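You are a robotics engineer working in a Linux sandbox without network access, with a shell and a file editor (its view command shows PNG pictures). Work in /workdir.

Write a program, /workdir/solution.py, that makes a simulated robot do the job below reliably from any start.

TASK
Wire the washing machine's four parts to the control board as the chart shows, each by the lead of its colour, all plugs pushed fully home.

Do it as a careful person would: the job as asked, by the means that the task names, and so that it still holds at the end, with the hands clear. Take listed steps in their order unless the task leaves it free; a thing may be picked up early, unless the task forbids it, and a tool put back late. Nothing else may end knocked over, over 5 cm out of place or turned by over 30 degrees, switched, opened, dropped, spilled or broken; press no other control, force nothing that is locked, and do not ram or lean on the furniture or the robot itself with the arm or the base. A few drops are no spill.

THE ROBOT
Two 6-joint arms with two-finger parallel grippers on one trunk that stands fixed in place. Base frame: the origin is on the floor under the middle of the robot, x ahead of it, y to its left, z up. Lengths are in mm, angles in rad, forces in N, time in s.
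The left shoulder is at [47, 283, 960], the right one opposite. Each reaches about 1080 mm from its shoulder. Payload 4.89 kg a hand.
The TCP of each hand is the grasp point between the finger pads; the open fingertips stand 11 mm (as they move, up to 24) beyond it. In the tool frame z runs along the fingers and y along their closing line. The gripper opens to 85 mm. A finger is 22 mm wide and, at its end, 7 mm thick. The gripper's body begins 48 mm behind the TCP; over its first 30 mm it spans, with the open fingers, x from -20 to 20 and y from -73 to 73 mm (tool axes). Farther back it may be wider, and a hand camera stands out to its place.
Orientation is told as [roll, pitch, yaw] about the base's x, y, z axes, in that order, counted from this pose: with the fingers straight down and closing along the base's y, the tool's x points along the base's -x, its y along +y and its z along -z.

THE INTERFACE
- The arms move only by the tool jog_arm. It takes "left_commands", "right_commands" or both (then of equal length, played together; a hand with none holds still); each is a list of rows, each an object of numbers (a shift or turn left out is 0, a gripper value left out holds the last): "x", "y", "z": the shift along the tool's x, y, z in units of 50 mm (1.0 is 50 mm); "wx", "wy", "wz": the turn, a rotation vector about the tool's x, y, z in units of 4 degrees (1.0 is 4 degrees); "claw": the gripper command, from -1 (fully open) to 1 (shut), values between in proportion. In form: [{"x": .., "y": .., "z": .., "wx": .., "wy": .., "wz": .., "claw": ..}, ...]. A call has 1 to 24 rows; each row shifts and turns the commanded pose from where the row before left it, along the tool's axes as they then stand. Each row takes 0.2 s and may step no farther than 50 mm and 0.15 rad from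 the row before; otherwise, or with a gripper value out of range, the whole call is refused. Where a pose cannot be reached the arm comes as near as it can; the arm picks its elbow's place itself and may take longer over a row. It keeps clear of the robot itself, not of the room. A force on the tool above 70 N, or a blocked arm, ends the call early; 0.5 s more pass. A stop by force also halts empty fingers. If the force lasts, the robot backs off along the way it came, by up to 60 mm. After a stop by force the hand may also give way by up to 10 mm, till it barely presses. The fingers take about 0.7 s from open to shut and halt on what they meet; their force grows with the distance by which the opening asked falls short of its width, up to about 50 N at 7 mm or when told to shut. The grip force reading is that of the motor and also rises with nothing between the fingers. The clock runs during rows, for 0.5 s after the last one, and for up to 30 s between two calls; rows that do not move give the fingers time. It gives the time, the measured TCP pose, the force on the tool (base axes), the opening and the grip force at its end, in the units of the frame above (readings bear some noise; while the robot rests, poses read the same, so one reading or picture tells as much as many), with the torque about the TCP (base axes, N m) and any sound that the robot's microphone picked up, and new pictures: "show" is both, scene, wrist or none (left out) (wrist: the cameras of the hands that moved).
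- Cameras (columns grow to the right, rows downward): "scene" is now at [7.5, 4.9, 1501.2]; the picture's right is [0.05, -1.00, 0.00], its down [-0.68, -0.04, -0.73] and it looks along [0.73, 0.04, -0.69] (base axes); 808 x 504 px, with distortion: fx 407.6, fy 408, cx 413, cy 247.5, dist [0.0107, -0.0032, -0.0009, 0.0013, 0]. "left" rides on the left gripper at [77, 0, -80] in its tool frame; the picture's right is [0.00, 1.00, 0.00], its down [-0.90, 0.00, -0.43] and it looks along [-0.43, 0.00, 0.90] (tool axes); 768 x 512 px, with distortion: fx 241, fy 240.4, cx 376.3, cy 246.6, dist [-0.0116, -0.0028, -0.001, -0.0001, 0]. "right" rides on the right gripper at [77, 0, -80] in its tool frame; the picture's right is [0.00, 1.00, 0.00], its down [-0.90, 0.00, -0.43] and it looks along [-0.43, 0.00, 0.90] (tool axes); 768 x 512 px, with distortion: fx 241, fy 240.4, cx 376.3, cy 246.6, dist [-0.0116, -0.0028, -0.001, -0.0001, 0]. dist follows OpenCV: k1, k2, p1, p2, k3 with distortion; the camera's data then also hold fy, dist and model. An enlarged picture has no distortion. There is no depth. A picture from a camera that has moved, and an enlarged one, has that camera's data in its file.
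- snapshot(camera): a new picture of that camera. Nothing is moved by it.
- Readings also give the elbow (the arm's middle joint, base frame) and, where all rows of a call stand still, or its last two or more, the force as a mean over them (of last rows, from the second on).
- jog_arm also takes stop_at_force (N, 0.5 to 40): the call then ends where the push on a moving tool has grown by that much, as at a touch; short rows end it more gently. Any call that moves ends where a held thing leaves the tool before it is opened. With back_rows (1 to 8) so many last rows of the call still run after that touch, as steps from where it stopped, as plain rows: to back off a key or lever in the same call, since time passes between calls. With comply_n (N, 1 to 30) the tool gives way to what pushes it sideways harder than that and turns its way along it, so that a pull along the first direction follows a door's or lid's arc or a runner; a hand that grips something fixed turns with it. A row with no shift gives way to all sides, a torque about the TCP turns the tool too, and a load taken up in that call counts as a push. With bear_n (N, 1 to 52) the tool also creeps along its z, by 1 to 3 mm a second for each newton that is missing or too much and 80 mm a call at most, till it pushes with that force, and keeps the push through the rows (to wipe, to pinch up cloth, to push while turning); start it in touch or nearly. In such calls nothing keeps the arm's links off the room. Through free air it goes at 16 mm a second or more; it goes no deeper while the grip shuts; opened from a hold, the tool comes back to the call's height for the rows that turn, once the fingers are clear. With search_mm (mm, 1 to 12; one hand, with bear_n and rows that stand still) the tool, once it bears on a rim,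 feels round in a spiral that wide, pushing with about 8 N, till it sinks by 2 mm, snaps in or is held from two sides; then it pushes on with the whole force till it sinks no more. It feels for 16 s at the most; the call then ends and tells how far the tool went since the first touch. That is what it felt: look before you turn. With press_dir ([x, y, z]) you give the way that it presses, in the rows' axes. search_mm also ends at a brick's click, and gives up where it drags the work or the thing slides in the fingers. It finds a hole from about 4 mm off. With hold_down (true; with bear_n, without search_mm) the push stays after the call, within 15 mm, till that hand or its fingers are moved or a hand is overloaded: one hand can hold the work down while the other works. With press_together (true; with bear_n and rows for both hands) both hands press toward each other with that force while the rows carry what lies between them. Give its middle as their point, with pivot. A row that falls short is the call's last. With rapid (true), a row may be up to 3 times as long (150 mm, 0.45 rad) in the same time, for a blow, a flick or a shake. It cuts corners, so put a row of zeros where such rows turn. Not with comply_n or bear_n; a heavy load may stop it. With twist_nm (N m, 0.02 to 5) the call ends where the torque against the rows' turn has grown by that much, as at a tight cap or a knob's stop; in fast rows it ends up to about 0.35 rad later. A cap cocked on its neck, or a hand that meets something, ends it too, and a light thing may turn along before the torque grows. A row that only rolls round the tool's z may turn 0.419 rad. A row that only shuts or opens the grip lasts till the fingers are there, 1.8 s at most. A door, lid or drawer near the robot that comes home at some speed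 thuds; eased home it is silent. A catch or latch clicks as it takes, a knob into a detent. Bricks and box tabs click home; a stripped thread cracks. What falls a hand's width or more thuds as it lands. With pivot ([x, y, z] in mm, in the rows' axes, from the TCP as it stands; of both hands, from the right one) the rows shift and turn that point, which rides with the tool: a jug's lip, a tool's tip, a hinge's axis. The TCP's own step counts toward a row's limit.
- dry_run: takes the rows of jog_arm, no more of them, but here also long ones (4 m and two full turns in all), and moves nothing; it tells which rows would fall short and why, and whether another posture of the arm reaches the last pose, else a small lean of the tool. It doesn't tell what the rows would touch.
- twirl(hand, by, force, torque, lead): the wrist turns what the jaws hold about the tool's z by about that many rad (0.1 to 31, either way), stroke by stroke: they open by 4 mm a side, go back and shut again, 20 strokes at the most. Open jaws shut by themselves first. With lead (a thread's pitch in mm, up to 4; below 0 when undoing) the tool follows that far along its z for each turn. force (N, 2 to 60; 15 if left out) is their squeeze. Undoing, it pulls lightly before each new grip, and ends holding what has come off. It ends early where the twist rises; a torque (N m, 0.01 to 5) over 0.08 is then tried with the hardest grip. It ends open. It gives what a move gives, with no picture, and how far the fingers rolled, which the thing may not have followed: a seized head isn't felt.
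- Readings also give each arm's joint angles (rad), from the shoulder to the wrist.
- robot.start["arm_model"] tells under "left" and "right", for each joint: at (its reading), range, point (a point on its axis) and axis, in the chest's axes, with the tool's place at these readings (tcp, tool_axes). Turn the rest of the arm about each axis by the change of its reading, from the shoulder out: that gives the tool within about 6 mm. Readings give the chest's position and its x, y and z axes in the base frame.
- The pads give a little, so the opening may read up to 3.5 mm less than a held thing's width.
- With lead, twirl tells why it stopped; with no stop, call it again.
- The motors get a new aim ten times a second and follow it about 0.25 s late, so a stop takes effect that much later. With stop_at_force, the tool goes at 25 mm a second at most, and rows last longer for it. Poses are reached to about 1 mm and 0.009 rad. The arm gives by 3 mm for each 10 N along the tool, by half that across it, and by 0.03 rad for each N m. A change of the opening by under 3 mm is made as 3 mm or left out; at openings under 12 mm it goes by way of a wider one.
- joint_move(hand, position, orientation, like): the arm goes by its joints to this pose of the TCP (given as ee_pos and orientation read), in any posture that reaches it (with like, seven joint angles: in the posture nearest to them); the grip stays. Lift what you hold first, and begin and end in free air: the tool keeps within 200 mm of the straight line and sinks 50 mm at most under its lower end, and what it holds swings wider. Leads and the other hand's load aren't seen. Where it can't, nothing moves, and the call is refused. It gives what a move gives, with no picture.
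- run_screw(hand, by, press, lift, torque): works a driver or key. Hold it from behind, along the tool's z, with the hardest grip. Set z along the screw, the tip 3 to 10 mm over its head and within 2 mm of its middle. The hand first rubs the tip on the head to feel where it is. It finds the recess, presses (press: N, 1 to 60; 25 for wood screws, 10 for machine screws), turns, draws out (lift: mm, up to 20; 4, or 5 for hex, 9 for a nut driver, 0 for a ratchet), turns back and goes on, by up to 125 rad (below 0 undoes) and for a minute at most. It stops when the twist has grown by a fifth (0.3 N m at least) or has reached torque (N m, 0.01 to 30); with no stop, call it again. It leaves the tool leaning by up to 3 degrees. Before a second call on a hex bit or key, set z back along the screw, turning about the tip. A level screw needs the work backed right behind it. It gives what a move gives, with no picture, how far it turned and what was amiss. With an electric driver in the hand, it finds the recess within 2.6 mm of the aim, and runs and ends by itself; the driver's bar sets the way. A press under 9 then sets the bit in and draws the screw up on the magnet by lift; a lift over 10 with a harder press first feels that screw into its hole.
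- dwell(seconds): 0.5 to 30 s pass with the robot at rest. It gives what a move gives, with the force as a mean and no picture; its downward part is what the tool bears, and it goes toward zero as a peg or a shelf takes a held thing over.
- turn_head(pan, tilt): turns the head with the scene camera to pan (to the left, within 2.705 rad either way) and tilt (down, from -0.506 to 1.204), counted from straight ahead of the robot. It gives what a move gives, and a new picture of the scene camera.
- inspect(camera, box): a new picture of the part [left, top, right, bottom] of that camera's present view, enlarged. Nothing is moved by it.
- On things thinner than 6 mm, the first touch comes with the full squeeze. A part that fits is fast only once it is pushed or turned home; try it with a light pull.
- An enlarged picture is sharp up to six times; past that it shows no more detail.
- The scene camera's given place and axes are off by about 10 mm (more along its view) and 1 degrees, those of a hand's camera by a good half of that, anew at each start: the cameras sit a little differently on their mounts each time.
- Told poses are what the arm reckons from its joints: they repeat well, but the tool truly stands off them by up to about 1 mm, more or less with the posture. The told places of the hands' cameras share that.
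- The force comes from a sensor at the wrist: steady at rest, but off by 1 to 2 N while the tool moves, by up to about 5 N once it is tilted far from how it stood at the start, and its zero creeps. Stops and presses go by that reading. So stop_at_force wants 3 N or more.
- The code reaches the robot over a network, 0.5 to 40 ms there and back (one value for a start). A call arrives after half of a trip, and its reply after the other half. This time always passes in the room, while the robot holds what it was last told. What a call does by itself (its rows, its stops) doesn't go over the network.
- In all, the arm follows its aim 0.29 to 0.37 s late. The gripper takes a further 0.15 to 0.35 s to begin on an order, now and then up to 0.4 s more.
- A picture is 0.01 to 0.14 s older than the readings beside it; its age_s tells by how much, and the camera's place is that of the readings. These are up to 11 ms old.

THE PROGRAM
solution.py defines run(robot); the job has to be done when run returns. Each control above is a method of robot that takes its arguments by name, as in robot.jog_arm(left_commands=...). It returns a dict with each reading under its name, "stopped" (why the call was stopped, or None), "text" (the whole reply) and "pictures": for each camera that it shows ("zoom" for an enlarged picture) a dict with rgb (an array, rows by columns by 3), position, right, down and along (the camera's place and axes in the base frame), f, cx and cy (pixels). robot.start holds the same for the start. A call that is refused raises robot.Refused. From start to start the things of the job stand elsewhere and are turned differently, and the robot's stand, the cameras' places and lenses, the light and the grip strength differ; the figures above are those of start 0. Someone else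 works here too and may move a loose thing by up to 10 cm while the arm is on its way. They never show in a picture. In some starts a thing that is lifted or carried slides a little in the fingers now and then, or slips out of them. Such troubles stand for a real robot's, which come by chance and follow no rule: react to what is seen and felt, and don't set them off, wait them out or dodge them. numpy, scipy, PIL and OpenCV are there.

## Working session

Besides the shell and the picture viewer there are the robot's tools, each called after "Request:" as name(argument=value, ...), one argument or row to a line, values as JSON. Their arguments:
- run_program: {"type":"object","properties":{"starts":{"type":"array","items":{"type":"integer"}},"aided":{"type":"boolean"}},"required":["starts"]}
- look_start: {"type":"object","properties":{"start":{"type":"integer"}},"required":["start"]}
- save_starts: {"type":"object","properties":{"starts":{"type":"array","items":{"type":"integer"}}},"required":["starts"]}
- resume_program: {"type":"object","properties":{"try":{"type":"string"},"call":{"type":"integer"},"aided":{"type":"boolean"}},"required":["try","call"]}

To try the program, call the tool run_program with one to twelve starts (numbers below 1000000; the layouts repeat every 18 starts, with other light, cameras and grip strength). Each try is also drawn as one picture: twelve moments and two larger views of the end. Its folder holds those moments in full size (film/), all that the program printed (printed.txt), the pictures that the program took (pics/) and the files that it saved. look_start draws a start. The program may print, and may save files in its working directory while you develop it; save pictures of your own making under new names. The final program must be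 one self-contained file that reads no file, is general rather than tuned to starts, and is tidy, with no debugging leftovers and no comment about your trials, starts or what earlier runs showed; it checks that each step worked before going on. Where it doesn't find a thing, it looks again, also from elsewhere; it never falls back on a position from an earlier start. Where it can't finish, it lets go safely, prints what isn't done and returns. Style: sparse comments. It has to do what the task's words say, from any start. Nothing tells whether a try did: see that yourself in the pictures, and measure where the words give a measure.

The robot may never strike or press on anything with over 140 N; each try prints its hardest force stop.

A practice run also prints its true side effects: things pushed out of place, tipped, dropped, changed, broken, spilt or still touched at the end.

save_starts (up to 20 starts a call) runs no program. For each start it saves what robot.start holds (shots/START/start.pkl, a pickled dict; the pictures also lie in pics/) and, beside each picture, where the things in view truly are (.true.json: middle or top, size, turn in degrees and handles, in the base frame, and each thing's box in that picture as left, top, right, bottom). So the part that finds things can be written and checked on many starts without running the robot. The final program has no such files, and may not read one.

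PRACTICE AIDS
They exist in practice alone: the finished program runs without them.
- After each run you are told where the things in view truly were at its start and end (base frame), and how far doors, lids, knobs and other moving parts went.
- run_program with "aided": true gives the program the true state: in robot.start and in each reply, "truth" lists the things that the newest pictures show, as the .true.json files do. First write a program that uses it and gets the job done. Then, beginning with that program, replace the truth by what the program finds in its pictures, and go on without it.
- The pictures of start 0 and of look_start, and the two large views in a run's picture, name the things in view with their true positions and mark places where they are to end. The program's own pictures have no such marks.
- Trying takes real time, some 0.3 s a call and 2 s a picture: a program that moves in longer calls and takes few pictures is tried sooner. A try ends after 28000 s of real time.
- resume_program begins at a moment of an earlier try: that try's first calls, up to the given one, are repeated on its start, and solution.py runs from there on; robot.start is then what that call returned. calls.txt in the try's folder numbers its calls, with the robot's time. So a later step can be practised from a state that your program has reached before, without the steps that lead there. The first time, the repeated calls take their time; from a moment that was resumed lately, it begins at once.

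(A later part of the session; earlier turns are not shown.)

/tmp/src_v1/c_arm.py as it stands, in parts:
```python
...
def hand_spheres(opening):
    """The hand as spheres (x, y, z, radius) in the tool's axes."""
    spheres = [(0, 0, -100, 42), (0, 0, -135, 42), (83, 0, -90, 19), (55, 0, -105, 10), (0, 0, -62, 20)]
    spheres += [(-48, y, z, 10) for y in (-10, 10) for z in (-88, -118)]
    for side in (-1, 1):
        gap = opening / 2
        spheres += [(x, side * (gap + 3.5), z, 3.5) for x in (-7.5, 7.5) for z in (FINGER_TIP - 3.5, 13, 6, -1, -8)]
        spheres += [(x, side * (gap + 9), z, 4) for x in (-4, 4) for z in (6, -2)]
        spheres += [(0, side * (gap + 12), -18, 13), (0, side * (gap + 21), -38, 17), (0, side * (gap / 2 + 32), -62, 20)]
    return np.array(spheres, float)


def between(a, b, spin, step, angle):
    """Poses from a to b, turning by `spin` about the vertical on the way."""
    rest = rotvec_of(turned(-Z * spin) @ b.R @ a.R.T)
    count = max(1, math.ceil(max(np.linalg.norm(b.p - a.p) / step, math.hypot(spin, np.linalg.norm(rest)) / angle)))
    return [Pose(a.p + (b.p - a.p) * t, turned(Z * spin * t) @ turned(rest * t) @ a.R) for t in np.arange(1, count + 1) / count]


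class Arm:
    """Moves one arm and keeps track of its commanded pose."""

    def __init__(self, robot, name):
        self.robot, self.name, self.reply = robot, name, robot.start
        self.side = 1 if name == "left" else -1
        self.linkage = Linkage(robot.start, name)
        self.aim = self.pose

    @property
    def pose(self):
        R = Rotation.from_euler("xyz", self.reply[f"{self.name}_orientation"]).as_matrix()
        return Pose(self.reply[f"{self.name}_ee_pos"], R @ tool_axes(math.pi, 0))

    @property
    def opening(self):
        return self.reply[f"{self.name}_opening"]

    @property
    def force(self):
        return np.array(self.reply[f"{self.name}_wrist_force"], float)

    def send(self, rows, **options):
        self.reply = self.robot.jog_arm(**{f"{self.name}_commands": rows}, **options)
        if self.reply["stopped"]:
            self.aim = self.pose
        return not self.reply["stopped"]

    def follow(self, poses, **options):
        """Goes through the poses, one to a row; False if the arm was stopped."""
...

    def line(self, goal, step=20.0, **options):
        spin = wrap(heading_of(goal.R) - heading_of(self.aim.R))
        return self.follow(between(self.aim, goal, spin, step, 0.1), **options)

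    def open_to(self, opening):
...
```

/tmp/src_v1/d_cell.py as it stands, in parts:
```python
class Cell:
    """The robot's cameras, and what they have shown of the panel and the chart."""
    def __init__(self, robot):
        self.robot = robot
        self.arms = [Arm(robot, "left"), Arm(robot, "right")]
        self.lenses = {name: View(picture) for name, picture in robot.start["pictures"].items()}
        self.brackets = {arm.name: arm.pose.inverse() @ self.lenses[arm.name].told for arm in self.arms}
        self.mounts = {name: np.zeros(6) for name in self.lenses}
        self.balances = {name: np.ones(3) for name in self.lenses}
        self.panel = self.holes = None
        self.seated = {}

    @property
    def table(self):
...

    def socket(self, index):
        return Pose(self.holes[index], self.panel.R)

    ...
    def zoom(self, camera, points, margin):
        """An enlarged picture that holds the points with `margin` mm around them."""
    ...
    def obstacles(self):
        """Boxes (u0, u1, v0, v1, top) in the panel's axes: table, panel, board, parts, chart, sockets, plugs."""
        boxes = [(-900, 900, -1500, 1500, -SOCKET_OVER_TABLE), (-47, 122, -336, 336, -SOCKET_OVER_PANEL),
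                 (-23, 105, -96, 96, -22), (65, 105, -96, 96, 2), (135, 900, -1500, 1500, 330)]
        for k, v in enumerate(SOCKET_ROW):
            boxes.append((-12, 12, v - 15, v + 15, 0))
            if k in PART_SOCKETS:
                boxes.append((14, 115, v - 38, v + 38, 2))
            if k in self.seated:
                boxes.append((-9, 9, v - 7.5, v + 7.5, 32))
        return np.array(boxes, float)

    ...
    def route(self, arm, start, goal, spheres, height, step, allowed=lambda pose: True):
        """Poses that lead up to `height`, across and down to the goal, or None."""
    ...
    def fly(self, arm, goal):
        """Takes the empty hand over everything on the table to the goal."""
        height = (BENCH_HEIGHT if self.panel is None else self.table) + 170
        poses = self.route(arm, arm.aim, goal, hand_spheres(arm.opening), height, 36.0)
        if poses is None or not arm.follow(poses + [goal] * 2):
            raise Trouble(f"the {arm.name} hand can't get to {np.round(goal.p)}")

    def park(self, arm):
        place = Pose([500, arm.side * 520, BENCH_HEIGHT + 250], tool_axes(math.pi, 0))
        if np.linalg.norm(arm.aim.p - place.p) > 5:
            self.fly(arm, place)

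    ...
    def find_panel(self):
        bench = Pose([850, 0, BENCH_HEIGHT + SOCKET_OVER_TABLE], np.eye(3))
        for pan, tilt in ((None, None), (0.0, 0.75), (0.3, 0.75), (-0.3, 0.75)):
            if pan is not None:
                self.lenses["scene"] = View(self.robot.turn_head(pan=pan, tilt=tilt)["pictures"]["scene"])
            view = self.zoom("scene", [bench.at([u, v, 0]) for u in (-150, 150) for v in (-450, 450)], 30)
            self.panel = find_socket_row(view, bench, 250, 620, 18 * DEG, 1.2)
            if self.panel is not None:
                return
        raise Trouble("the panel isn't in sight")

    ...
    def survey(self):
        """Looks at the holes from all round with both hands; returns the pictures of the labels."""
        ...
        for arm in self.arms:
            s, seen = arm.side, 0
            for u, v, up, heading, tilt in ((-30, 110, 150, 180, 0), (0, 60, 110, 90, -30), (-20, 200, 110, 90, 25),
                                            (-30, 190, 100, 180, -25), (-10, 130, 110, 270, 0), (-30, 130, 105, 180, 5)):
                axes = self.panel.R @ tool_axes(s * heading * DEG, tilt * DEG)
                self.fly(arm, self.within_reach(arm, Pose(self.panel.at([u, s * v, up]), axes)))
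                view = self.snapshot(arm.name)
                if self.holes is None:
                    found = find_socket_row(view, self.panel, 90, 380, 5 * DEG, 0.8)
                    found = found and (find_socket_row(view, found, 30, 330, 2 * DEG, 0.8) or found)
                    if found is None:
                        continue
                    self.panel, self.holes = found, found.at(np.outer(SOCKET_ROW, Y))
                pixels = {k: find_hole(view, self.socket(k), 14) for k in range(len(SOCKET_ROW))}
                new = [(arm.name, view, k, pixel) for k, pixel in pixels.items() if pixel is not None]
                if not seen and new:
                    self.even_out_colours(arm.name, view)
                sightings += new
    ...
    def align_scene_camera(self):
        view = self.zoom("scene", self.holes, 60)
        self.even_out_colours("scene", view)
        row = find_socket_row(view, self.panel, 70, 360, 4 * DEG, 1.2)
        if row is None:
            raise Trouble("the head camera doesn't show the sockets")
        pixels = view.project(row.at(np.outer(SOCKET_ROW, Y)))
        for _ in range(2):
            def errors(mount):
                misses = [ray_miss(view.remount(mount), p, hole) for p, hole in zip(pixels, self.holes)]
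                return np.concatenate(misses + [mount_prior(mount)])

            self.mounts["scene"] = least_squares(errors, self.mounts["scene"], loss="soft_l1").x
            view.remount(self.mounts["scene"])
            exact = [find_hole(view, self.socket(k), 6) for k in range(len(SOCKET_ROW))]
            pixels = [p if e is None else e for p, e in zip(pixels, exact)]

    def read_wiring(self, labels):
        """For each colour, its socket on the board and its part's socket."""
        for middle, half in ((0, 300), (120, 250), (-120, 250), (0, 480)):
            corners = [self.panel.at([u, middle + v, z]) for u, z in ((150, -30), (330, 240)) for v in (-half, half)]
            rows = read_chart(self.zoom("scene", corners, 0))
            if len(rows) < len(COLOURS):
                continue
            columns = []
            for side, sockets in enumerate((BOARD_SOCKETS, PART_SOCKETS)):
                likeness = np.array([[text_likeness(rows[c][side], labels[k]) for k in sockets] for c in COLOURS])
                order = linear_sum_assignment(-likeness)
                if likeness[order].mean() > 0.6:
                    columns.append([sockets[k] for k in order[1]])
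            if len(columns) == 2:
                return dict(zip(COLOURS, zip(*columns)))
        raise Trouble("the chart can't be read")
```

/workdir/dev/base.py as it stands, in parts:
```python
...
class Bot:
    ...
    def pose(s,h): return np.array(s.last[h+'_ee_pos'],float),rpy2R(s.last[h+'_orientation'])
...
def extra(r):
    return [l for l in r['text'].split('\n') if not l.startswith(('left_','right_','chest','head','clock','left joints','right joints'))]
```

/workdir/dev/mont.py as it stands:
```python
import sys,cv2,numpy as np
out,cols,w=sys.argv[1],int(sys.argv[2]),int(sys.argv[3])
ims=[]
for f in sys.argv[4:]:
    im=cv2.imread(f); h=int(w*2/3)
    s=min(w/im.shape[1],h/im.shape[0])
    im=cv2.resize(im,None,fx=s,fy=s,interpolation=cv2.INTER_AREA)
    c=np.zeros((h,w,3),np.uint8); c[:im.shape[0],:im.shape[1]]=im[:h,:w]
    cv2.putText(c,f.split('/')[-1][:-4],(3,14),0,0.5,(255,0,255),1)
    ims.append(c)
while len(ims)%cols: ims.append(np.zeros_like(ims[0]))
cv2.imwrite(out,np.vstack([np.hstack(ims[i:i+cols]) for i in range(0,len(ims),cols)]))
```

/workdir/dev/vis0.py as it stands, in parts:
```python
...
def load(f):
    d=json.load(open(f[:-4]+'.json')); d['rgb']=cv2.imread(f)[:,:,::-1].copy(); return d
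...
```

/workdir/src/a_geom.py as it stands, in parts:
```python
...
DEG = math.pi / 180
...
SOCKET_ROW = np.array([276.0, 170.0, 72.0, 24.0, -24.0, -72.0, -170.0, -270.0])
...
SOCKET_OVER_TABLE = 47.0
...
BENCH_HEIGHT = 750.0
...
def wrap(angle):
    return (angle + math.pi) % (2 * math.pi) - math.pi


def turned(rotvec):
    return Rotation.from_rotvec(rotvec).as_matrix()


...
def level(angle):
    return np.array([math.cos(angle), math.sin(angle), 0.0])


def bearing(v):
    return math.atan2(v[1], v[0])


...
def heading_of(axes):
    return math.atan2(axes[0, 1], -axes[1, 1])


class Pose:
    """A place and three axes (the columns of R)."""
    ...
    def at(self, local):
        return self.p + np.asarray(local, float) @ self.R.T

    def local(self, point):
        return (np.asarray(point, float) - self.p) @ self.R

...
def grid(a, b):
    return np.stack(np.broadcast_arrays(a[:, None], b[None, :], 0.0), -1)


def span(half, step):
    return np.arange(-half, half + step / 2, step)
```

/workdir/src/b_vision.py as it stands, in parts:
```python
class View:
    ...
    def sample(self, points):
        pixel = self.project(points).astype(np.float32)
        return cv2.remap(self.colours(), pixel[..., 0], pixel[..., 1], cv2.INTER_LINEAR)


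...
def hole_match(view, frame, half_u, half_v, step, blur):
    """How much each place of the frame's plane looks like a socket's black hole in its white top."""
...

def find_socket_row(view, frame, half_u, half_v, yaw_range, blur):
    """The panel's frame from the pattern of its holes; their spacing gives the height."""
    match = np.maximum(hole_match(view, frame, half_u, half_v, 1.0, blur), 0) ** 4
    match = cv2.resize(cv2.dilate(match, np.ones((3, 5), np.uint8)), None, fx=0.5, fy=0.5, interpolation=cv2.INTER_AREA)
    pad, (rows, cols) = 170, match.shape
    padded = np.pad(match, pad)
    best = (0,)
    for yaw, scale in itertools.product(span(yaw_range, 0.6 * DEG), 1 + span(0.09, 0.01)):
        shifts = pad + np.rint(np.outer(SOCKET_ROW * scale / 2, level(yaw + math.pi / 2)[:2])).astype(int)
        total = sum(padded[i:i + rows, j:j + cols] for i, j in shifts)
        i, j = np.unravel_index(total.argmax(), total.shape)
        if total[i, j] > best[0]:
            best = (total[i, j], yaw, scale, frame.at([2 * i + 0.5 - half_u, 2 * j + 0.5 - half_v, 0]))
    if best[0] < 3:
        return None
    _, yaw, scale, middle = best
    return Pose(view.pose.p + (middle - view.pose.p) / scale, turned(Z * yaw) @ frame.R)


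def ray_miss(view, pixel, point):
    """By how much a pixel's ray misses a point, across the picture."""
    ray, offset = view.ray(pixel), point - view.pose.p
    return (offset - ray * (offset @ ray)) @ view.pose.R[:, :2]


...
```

```bash
cd /workdir && cat dev/base.py > solution.py && cat >> solution.py <<'E'

def run(robot):
    b=Bot(robot); h='right'
    np.set_printoptions(precision=2,suppress=True)
    p0,R=b.pose(h); print(p0,R, robot.start[h+'_wrist_force'])
    d=[float(v) for v in R.T@-Z]
    for f in (30,42,52,52):
        r=robot.jog_arm(right_commands=[{}]*6,bear_n=f,press_dir=d)
        print('   ',f,r['clock'],np.array(r[h+'_ee_pos'])-p0,r[h+'_orientation'],r[h+'_wrist_force'],r[h+'_torque'],r[h+'_opening'],extra(r))
        if 'snap' in r['text']: break
    print(r['text'])
    print({k:v for k,v in r.items() if k not in ('text','truth','pictures')})
    for k in range(3):
        r=robot.jog_arm(right_commands=[{}]*2)
        print('   ',r['clock'],np.array(r[h+'_ee_pos'])-p0,r[h+'_wrist_force'],extra(r))
    robot.inspect(camera=h,box=[286,140,466,260])
    r=robot.jog_arm(right_commands=[{'claw':0.35}])
    print('   ',r['clock'],np.array(r[h+'_ee_pos'])-p0,r[h+'_wrist_force'],extra(r))
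    robot.inspect(camera='scene',box=[380,150,620,300])
E
```

```text
(no output)
```

Request:
resume_program(
  try="009_start1",
  call=392,
  aided=true,
)

```text
start 1: the program ran to its end; ended at 773 s after 10 calls; force stops 0; side effects: yellow washer lead is still touched; picture: runs/011_start1/film.png
truly, at the start (base frame, mm): red lead middle [824.0, -335.0, 743.0]; red plug middle [804.0, -160.0, 747.0], turned 7.0 degrees; red plug middle [844.0, -510.0, 747.0], turned -173.0 degrees; blue lead middle [704.0, 118.0, 743.0]; blue plug middle [692.0, 293.0, 747.0], turned 4.0 degrees; blue plug middle [715.0, -59.0, 747.0], turned -176.0 degrees; yellow lead middle [749.0, -405.0, 743.0]; yellow plug middle [705.0, -234.0, 747.0], turned 14.0 degrees; yellow plug middle [793.0, -576.0, 747.0], turned -166.0 degrees; green lead middle [823.0, 169.0, 743.0]; green plug middle [843.0, 345.0, 747.0], turned -5.0 degrees; green plug middle [811.0, -6.0, 747.0], turned 175.0 degrees
truly, at the end (base frame, mm): red lead middle [885.0, 25.0, 831.0]; red plug middle [890.0, -86.0, 796.0], turned 179.0 degrees; red plug middle [890.0, 165.0, 797.0], turned 0.0 degrees; blue lead middle [934.0, -27.0, 830.0]; blue plug middle [890.0, 60.0, 796.0], turned 0.0 degrees; blue plug middle [890.0, -134.0, 796.0], turned 180.0 degrees; yellow lead middle [896.0, -156.0, 814.0]; yellow plug middle [890.0, -39.0, 796.0], turned 180.0 degrees; yellow plug middle [890.0, -280.0, 796.0], turned 180.0 degrees; green lead middle [904.0, -135.0, 846.0]; green plug middle [891.0, -183.0, 800.0], turned -180.0 degrees; green plug middle [829.0, -137.0, 754.0], turned -83.0 degrees; wiring chart middle [1154.0, -135.0, 873.0], turned -94.0 degrees
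[-0.85  0.01  0.53]
 [-0.53  0.01 -0.85]] [1.4, -0.1, 1.9]
    30 761.6 [-0.1 -0.5 -0.5] [0.005, -0.576, 1.559] [-6.9, -0.2, 31.1] [0.27, 0.36, 0.06] 18.0 []
    42 763.4 [ 0.1 -0.6 -0.8] [0.005, -0.581, 1.56] [-9.8, 0.0, 42.2] [0.35, 0.52, 0.12] 18.0 []
    52 765.2 [ 0.2 -0.7 -1.1] [0.007, -0.583, 1.56] [-12.2, 0.4, 51.5] [0.42, 0.67, 0.13] 18.0 []
    52 767.1 [ 0.2 -0.7 -1.1] [0.007, -0.583, 1.56] [-11.9, 0.7, 51.5] [0.38, 0.68, 0.1] 18.0 []
clock: 767.1
left_ee_pos: [498.4, 519.6, 999.4]
left_orientation: [-0.002, 0.0, 0.003]
left_wrist_force: [-1.2, 0.4, -0.4]
left_mean force: [-1.09, 0.38, -0.32]
left_torque: [-0.05, -0.17, 0.01]
left_opening: 30.0
left_finger_force: 0.0
left_joint angles: [-0.524, -0.08, 0.0, 2.025, 1.941, 1.571, -0.52]
left_elbow: [33.9, 397.1, 1384.0]
right_ee_pos: [890.5, -200.7, 815.1]
right_orientation: [0.007, -0.583, 1.56]
right_wrist_force: [-11.9, 0.7, 51.5]
right_mean force: [-12.07, 0.54, 51.8]
right_torque: [0.38, 0.68, 0.1]
right_opening: 18.0
right_finger_force: 41.0
right_joint angles: [-0.058, 1.04, 0.0, 0.941, 1.939, 0.988, -1.634]
right_elbow: [426.0, -433.9, 1175.1]
right joints allow a turn about the tool's z of: [4.538, -1.396]
chest position: [-1.6, 0.2, 960.0]
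chest axes: [[1.0, 0.0, 0.0018], [0.0, 1.0, -0.0003], [-0.0018, 0.0003, 1.0]]
head pan, tilt: [0.03, 0.597]
{'stopped': None, 'clock': 767.1, 'left_ee_pos': [498.4, 519.6, 999.4], 'left_orientation': [-0.002, 0.0, 0.003], 'left_wrist_force': [-1.2, 0.4, -0.4], 'left_mean force': [-1.09, 0.38, -0.32], 'left_torque': [-0.05, -0.17, 0.01], 'left_opening': 30.0, 'left_finger_force': 0.0, 'left_joint angles': [-0.524, -0.08, 0.0, 2.025, 1.941, 1.571, -0.52], 'left_elbow': [33.9, 397.1, 1384.0], 'right_ee_pos': [890.5, -200.7, 815.1], 'right_orientation': [0.007, -0.583, 1.56], 'right_wrist_force': [-11.9, 0.7, 51.5], 'right_mean force': [-12.07, 0.54, 51.8], 'right_torque': [0.38, 0.68, 0.1], 'right_opening': 18.0, 'right_finger_force': 41.0, 'right_joint angles': [-0.058, 1.04, 0.0, 0.941, 1.939, 0.988, -1.634], 'right_elbow': [426.0, -433.9, 1175.1], "right joints allow a turn about the tool's z of": [4.538, -1.396], 'chest position': [-1.6, 0.2, 960.0], 'chest axes': [[1.0, 0.0, 0.0018], [0.0, 1.0, -0.0003], [-0.0018, 0.0003, 1.0]], 'head pan, tilt': [0.03, 0.597]}
    768.1 [ 0.2 -0.7 -1.2] [-12.0, 0.7, 51.8] []
    769.1 [ 0.2 -0.6 -1.2] [-12.1, 0.6, 51.8] []
    770.2 [ 0.2 -0.6 -1.2] [-11.7, 0.8, 51.2] []
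    772.7 [ 0.6 -0.2 -0.8] [0.4, 0.3, 0.6] []
```

```bash
cd /workdir && ls runs/011_start1/pics runs/010_start1/pics runs/011_start1/film | head -60; python3 dev/mont.py v/a.png 2 800 runs/011_start1/pics/*zoom.png runs/010_start1/pics/*right.png $(ls runs/010_start1/pics/*zoom.png | tail -1)
```

```text
runs/010_start1/pics:
442_right.json
442_right.png
449_zoom.json
449_zoom.png
456_zoom.json
456_zoom.png
464_zoom.json
464_zoom.png
471_zoom.json
471_zoom.png
476_zoom.json
476_zoom.png

runs/011_start1/film:
00_754s.png
01_754s.png
02_754s.png
03_754s.png
04_754s.png
05_754s.png
06_773s.png
07_773s.png
08_773s.png
09_773s.png
10_773s.png
11_773s.png

runs/011_start1/pics:
450_zoom.json
450_zoom.png
452_zoom.json
452_zoom.png
```

View /workdir/v/a.png

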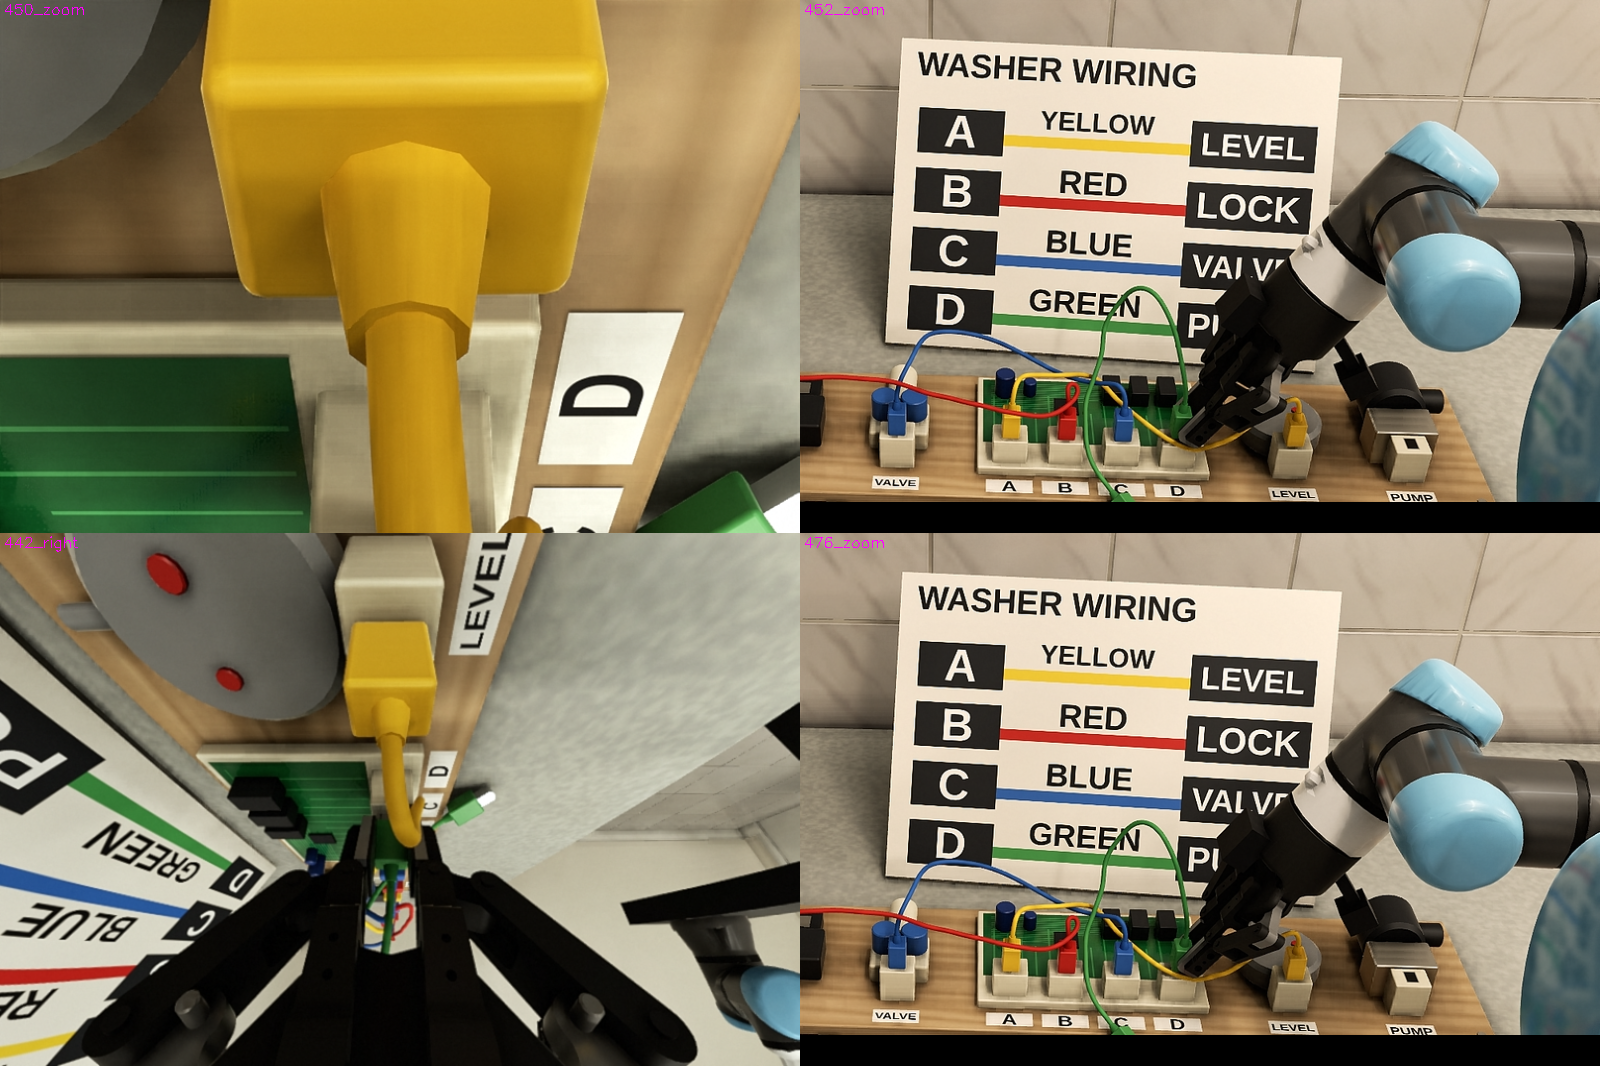

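View /workdir/runs/011_start1/film.png

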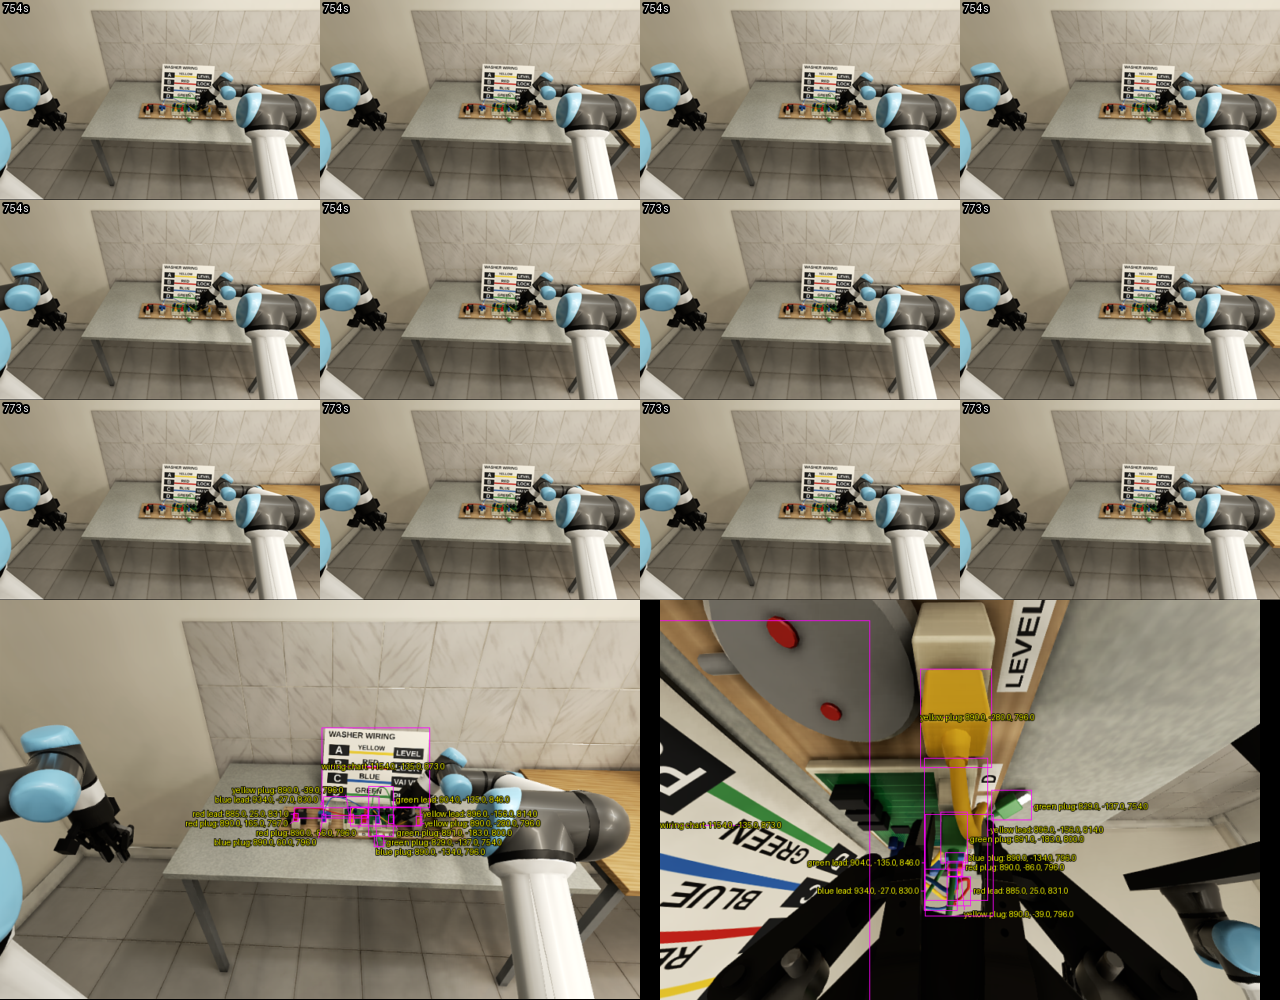

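```bash
cd /workdir && grep -h "stopped in row" runs/00[2-8]*/printed.txt | cut -c1-330 | sort | uniq | head -8; cat dev/t7.py | head -20; python3 - <<'E'
import json,glob,pickle
for s in range(18):
    t=json.load(open(glob.glob(f'/workdir/shots/{s}/pics/*scene.true.json')[0]))
    t=t if isinstance(t,list) else t.get('things',t)
    print(s,[(x['name'][:1],x['centre'][:2]) for x in t if 'plug' in x['name']], [x['name'] for x in t if 'plug' not in x['name'] and 'lead' not in x['name']])
E
ls /tmp/*.pkl /tmp/*.npy dev/*.pkl dev/*.npy dev/*.json 2>/dev/null
```

```text
   [118] stopped in row 10 (left hand): the force on the tool changed by as much as was asked; the commanded pose now l
   [119] the left tool went since the first touch: [-1.0, -5.8, -5.3] / stopped in row 3 (left hand): it sank and bears again, or is held from two sides; the commanded pose is now th
   [254] stopped in row 9 (left hand): the force on the tool changed by as much as was asked; the commanded pose now li
   [93] stopped in row 9 (left hand): the force on the tool changed by as much as was asked; the commanded pose now li
   [94] the left tool went since the first touch: [0.1, 10.7, -5.2] / stopped in row 3 (left hand): it sank and bears again, or is held from two sides; the commanded pose is now th
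search [ 0.6 -2.2 -9.3] [-3.1, 0.2, 3.9] 132.3 ['the left tool went since the first touch: [-1.7, -1.6, -8.8]', 'stopped in row 3 (left hand): it sank and bears again, or is held from two sides; the commanded pose is now the measured one'] stopped in row 3 (left hand): it sank and bears again, or is held from two sides; the comm
exec(open('/workdir/dev/off.py').read())
for i in range(18):
    st=pickle.load(open(f'shots/{i}/start.pkl','rb')); v=View(st['pictures']['scene'])
    bench=Pose([850,0,787],np.eye(3))
    f=find_socket_row(v,bench,250,600,15*DEG,1.5)
    if f is None: print(i,None); continue
    P=Pose(v.pose.p+(f.p-v.pose.p)*(787-v.pose.p[2])/(f.p[2]-v.pose.p[2]),f.R); sc=np.linalg.norm(P.p-v.pose.p)/np.linalg.norm(f.p-v.pose.p)
    us=np.arange(-330,-100,1.)
    im=v.sample(P.at(grid(us,span(300,3))-Z*47)).mean(-1)
    prof=np.median(im,1); d=np.gradient(cv2.GaussianBlur(prof[:,None],(0,0),2)[:,0])/prof[-30:].mean()
    pk=[(int(us[k]/sc),round(float(d[k]),3)) for k in range(1,len(d)-1) if abs(d[k])>max(abs(d[k-1]),abs(d[k+1])) and abs(d[k])>.008]
    print(i,f.p,round(sc,3),pk)
0 [('r', [736.0, -63.0]), ('r', [771.0, -414.0]), ('b', [758.0, 524.0]), ('b', [767.0, 171.0]), ('y', [640.0, 57.0]), ('y', [679.0, -294.0]), ('g', [764.0, 361.0]), ('g', [684.0, 17.0])] []
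1 [('r', [804.0, -160.0]), ('r', [844.0, -510.0]), ('b', [692.0, 293.0]), ('b', [715.0, -59.0]), ('y', [705.0, -234.0]), ('y', [793.0, -576.0]), ('g', [843.0, 345.0]), ('g', [811.0, -6.0])] []
2 [('r', [750.0, -202.0]), ('r', [839.0, -543.0]), ('b', [669.0, 320.0]), ('b', [647.0, -33.0]), ('y', [705.0, -135.0]), ('y', [651.0, -484.0]), ('g', [655.0, 235.0]), ('g', [643.0, -118.0])] []
3 [('r', [692.0, 27.0]), ('r', [771.0, -317.0]), ('b', [748.0, 471.0]), ('b', [728.0, 119.0]), ('y', [723.0, -78.0]), ('y', [813.0, -420.0]), ('g', [800.0, 416.0]), ('g', [768.0, 65.0])] []
4 [('r', [753.0, -92.0]), ('r', [816.0, -439.0]), ('b', [805.0, 437.0]), ('b', [677.0, 108.0]), ('y', [670.0, -142.0]), ('y', [760.0, -484.0]), ('g', [712.0, 308.0]), ('g', [712.0, -45.0])] []
5 [('r', [757.0, -94.0]), ('r', [808.0, -444.0]), ('b', [708.0, 317.0]), ('b', [665.0, -33.0]), ('y', [699.0, -206.0]), ('y', [821.0, -537.0]), ('g', [754.0, 375.0]), ('g', [767.0, 23.0])] []
6 [('r', [795.0, -148.0]), ('r', [837.0, -498.0]), ('b', [747.0, 390.0]), ('b', [752.0, 37.0]), ('y', [695.0, -66.0]), ('y', [733.0, -417.0]), ('g', [786.0, 241.0]), ('g', [748.0, -110.0])] []
7 [('r', [738.0, -63.0]), ('r', [757.0, -416.0]), ('b', [658.0, 381.0]), ('b', [651.0, 28.0]), ('y', [648.0, -66.0]), ('y', [704.0, -415.0]), ('g', [708.0, 415.0]), ('g', [721.0, 63.0])] []
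8 [('r', [739.0, -66.0]), ('r', [732.0, -419.0]), ('b', [639.0, 372.0]), ('b', [679.0, 21.0]), ('y', [700.0, -60.0]), ('y', [698.0, -413.0]), ('g', [801.0, 426.0]), ('g', [735.0, 79.0])] []
9 [('r', [745.0, -100.0]), ('r', [763.0, -452.0]), ('b', [641.0, 356.0]), ('b', [640.0, 3.0]), ('y', [688.0, 4.0]), ('y', [673.0, -349.0]), ('g', [817.0, 388.0]), ('g', [740.0, 44.0])] []
10 [('r', [774.0, -29.0]), ('r', [800.0, -381.0]), ('b', [757.0, 409.0]), ('b', [696.0, 62.0]), ('y', [724.0, -100.0]), ('y', [739.0, -452.0]), ('g', [836.0, 390.0]), ('g', [817.0, 37.0])] []
11 [('r', [723.0, -78.0]), ('r', [724.0, -427.0]), ('b', [682.0, 409.0]), ('b', [673.0, 56.0]), ('y', [662.0, -105.0]), ('y', [772.0, -445.0]), ('g', [715.0, 329.0]), ('g', [647.0, -16.0])] []
12 [('r', [766.0, -97.0]), ('r', [749.0, -449.0]), ('b', [673.0, 404.0]), ('b', [644.0, 52.0]), ('y', [756.0, -34.0]), ('y', [710.0, -384.0]), ('g', [724.0, 308.0]), ('g', [709.0, -45.0])] []
13 [('r', [751.0, -57.0]), ('r', [755.0, -410.0]), ('b', [660.0, 417.0]), ('b', [681.0, 64.0]), ('y', [676.0, -34.0]), ('y', [652.0, -386.0]), ('g', [762.0, 391.0]), ('g', [745.0, 38.0])] []
14 [('r', [736.0, -164.0]), ('r', [781.0, -514.0]), ('b', [831.0, 432.0]), ('b', [759.0, 87.0]), ('y', [675.0, -154.0]), ('y', [695.0, -506.0]), ('g', [702.0, 279.0]), ('g', [677.0, -73.0])] []
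15 [('r', [723.0, -38.0]), ('r', [732.0, -384.0]), ('b', [685.0, 392.0]), ('b', [660.0, 40.0]), ('y', [701.0, -114.0]), ('y', [690.0, -465.0]), ('g', [784.0, 428.0]), ('g', [730.0, 79.0])] []
16 [('r', [721.0, 23.0]), ('r', [788.0, -324.0]), ('b', [782.0, 565.0]), ('b', [760.0, 213.0]), ('y', [705.0, 111.0]), ('y', [686.0, -241.0]), ('g', [717.0, 395.0]), ('g', [655.0, 48.0])] []
17 [('r', [764.0, -106.0]), ('r', [760.0, -459.0]), ('b', [656.0, 384.0]), ('b', [638.0, 31.0]), ('y', [750.0, -46.0]), ('y', [726.0, -398.0]), ('g', [719.0, 364.0]), ('g', [681.0, 14.0])] []
dev/panels.pkl
```

```bash
cd /workdir && cp -r src /tmp/src_v2 && python3 - <<'E'
import re
p='src/c_arm.py'; s=open(p).read()
s=s.replace("(0, side * (gap / 2 + 32), -62, 20)]","(0, side * (gap / 4 + 43.5), -62, 20)]")
s=s.replace('''        self.aim = self.pose

    @property
    def pose''','''        self.aim, self.heard_snap = self.pose, False

    @property
    def pose''')
s=s.replace('''        if self.reply["stopped"]:
            self.aim = self.pose
        return not self.reply["stopped"]
''','''        self.heard_snap |= any(line.startswith("heard") and ("snap" in line or "click" in line)
                               for line in self.reply["text"].splitlines())
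        if self.reply["stopped"]:
            self.aim = self.pose
        return not self.reply["stopped"]
''')
s=s.replace('''    def line(self, goal, step=20.0, **options):
        spin = wrap(heading_of(goal.R) - heading_of(self.aim.R))
        return self.follow(between(self.aim, goal, spin, step, 0.1), **options)
''','''    def travel(self, poses, **options):
        """Follows poses through free air and comes to rest; further steps count from where the tool then is."""
        went = self.follow(poses + poses[-1:] * 2, **options)
        self.aim = self.pose
        return went

    def line(self, goal, step=20.0):
        return between(self.aim, goal, wrap(heading_of(goal.R) - heading_of(self.aim.R)), step, 0.1)

    def press_down(self, force, rows=5, **options):
        self.send([{}] * rows, bear_n=force, press_dir=[float(v) for v in self.aim.R.T @ -Z], **options)
        self.aim = self.pose
''')
open(p,'w').write(s)

p='src/b_vision.py'; s=open(p).read()
old=s[s.index('def find_socket_row'):s.index('def ray_miss')]
new='''def find_socket_row(view, frame, half_u, half_v, yaw_range, scale_range, blur):
    """The panel's frame from the pattern of its holes; their spacing gives the height."""
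    match = np.maximum(hole_match(view, frame, half_u, half_v, 1.0, blur), 0) ** 4
    match = cv2.resize(cv2.dilate(match, np.ones((3, 5), np.uint8)), None, fx=0.5, fy=0.5, interpolation=cv2.INTER_AREA)
    pad, (rows, cols) = 180, match.shape
    padded = np.pad(match, pad)
    best = (0,)
    for yaw, scale in itertools.product(span(yaw_range, 0.6 * DEG), 1 + span(scale_range, 0.01)):
        shifts = pad + np.rint(np.outer(SOCKET_ROW * scale / 2, level(yaw + math.pi / 2)[:2])).astype(int)
        total = sum(padded[i:i + rows, j:j + cols] for i, j in shifts)
        i, j = np.unravel_index(total.argmax(), total.shape)
        if total[i, j] > best[0]:
            best = (total[i, j], yaw, scale, frame.at([2 * i + 0.5 - half_u, 2 * j + 0.5 - half_v, 0]))
    if best[0] < 3:
        return None
    _, yaw, scale, middle = best
    return Pose(view.pose.p + (middle - view.pose.p) / scale, turned(Z * yaw) @ frame.R)


def along_sight(view, point, normal, through):
    """Where the line of sight to a point meets a plane."""
    sight = point - view.pose.p
    return view.pose.p + sight * ((through - view.pose.p) @ normal) / (sight @ normal)


'''
s=s.replace(old,new)
open(p,'w').write(s)

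p='src/d_cell.py'; s=open(p).read()
s=s.replace('''        self.panel = self.holes = None
        self.seated = {}
''','''        self.panel = self.holes = None
        self.table_edge = -900.0
        self.plugged = {}
''')
s=s.replace('''    def socket(self, index):''','''    @property
    def cruise(self):
        """A height at which the hand passes over everything; plugged leads arch up high."""
        return (BENCH_HEIGHT if self.panel is None else self.table) + (225 if self.plugged else 160)

    def socket(self, index):''')
s=s.replace("boxes = [(-900, 900, -1500, 1500, -SOCKET_OVER_TABLE),","boxes = [(self.table_edge, 900, -1500, 1500, -SOCKET_OVER_TABLE),")
s=s.replace('''            if k in self.seated:
                boxes.append((-9, 9, v - 7.5, v + 7.5, 32))''','''            if k in self.plugged:
                boxes += [(-9, 9, v - 7.5, v + 7.5, 25), (-4, 4, v - 4, v + 4, 36)]''')
s=s.replace('''        height = (BENCH_HEIGHT if self.panel is None else self.table) + 170
        poses = self.route(arm, arm.aim, goal, hand_spheres(arm.opening), height, 36.0)
        if poses is None or not arm.follow(poses + [goal] * 2):''','''        poses = self.route(arm, arm.aim, goal, hand_spheres(arm.opening), self.cruise, 36.0)
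        if poses is None or not arm.travel(poses):''')
s=s.replace("np.linalg.norm(arm.aim.p - place.p) > 5","np.linalg.norm(arm.aim.p - place.p) > 10")
s=s.replace('''            self.panel = find_socket_row(view, bench, 250, 620, 18 * DEG, 1.2)
            if self.panel is not None:
                return
''','''            row = find_socket_row(view, bench, 250, 620, 18 * DEG, 0.09, 1.2)
            if row is not None:
                self.panel = Pose(along_sight(view, row.p, Z, bench.p), row.R)
                return
''')
s=s.replace("found = find_socket_row(view, self.panel, 90, 380, 5 * DEG, 0.8)","found = find_socket_row(view, self.panel, 90, 380, 5 * DEG, 0.24, 0.8)")
s=s.replace("find_socket_row(view, found, 30, 330, 2 * DEG, 0.8)","find_socket_row(view, found, 30, 330, 2 * DEG, 0.06, 0.8)")
s=s.replace("find_socket_row(view, self.panel, 70, 360, 4 * DEG, 1.2)","find_socket_row(view, self.panel, 70, 360, 4 * DEG, 0.09, 1.2)")
s=s.replace('''    def read_wiring(self, labels):''','''    def find_table_edge(self):
        """Notes how far the table reaches toward the robot, from where its top gives way to its darker side."""
        us = np.arange(-400, -100, 1.0)
        places = self.panel.at(grid(us, span(300, 3.0)) - Z * SOCKET_OVER_TABLE)
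        shades = np.median(self.zoom("scene", places[::299, ::200], 10).sample(places).mean(-1), axis=1)
        steps = abs(np.gradient(cv2.GaussianBlur(shades[:, None], (0, 0), 2)[:, 0]))
        self.table_edge = us[np.nonzero(steps > 0.6 * steps.max())[0][-1]] - 2

    def read_wiring(self, labels):''')
open(p,'w').write(s)
E
cat src/a_geom.py src/b_vision.py src/c_arm.py src/d_cell.py > solution.py; cat >> solution.py <<'E'

def run(robot):
    import pickle
    np.set_printoptions(precision=1, suppress=True, linewidth=200)
    c = Cell(robot)
    for arm in c.arms: c.park(arm)
    c.find_panel(); print('scene', c.panel.p)
    labels = c.survey(); print(c.panel.p, bearing(c.panel.R[:,0])/DEG, c.panel.local(c.holes).T)
    c.align_scene_camera(); c.find_table_edge(); print('edge', c.table_edge, {k:(v[:3],v[3:]/DEG) for k,v in c.mounts.items()})
    print(c.read_wiring(labels))
    halves = [c.zoom("scene", [c.panel.at([u, side * v, -40]) for u in (-300, 100) for v in (-20, 620)], 20) for side in (-1, 1)]
    def vd(v):
        d = dict(v.__dict__); d['told'] = (v.told.p, v.told.R); d['pose'] = (v.pose.p, v.pose.R)
        d['rgb'] = cv2.imencode('.png', v.rgb)[1].tobytes(); return d
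    pickle.dump(dict(views=[vd(v) for v in halves], panel=(c.panel.p,c.panel.R), holes=c.holes, mounts=c.mounts, balances=c.balances, edge=c.table_edge), open('cell.pkl','wb'))
E
python3 -m py_compile solution.py
```

```text
(no output)
```

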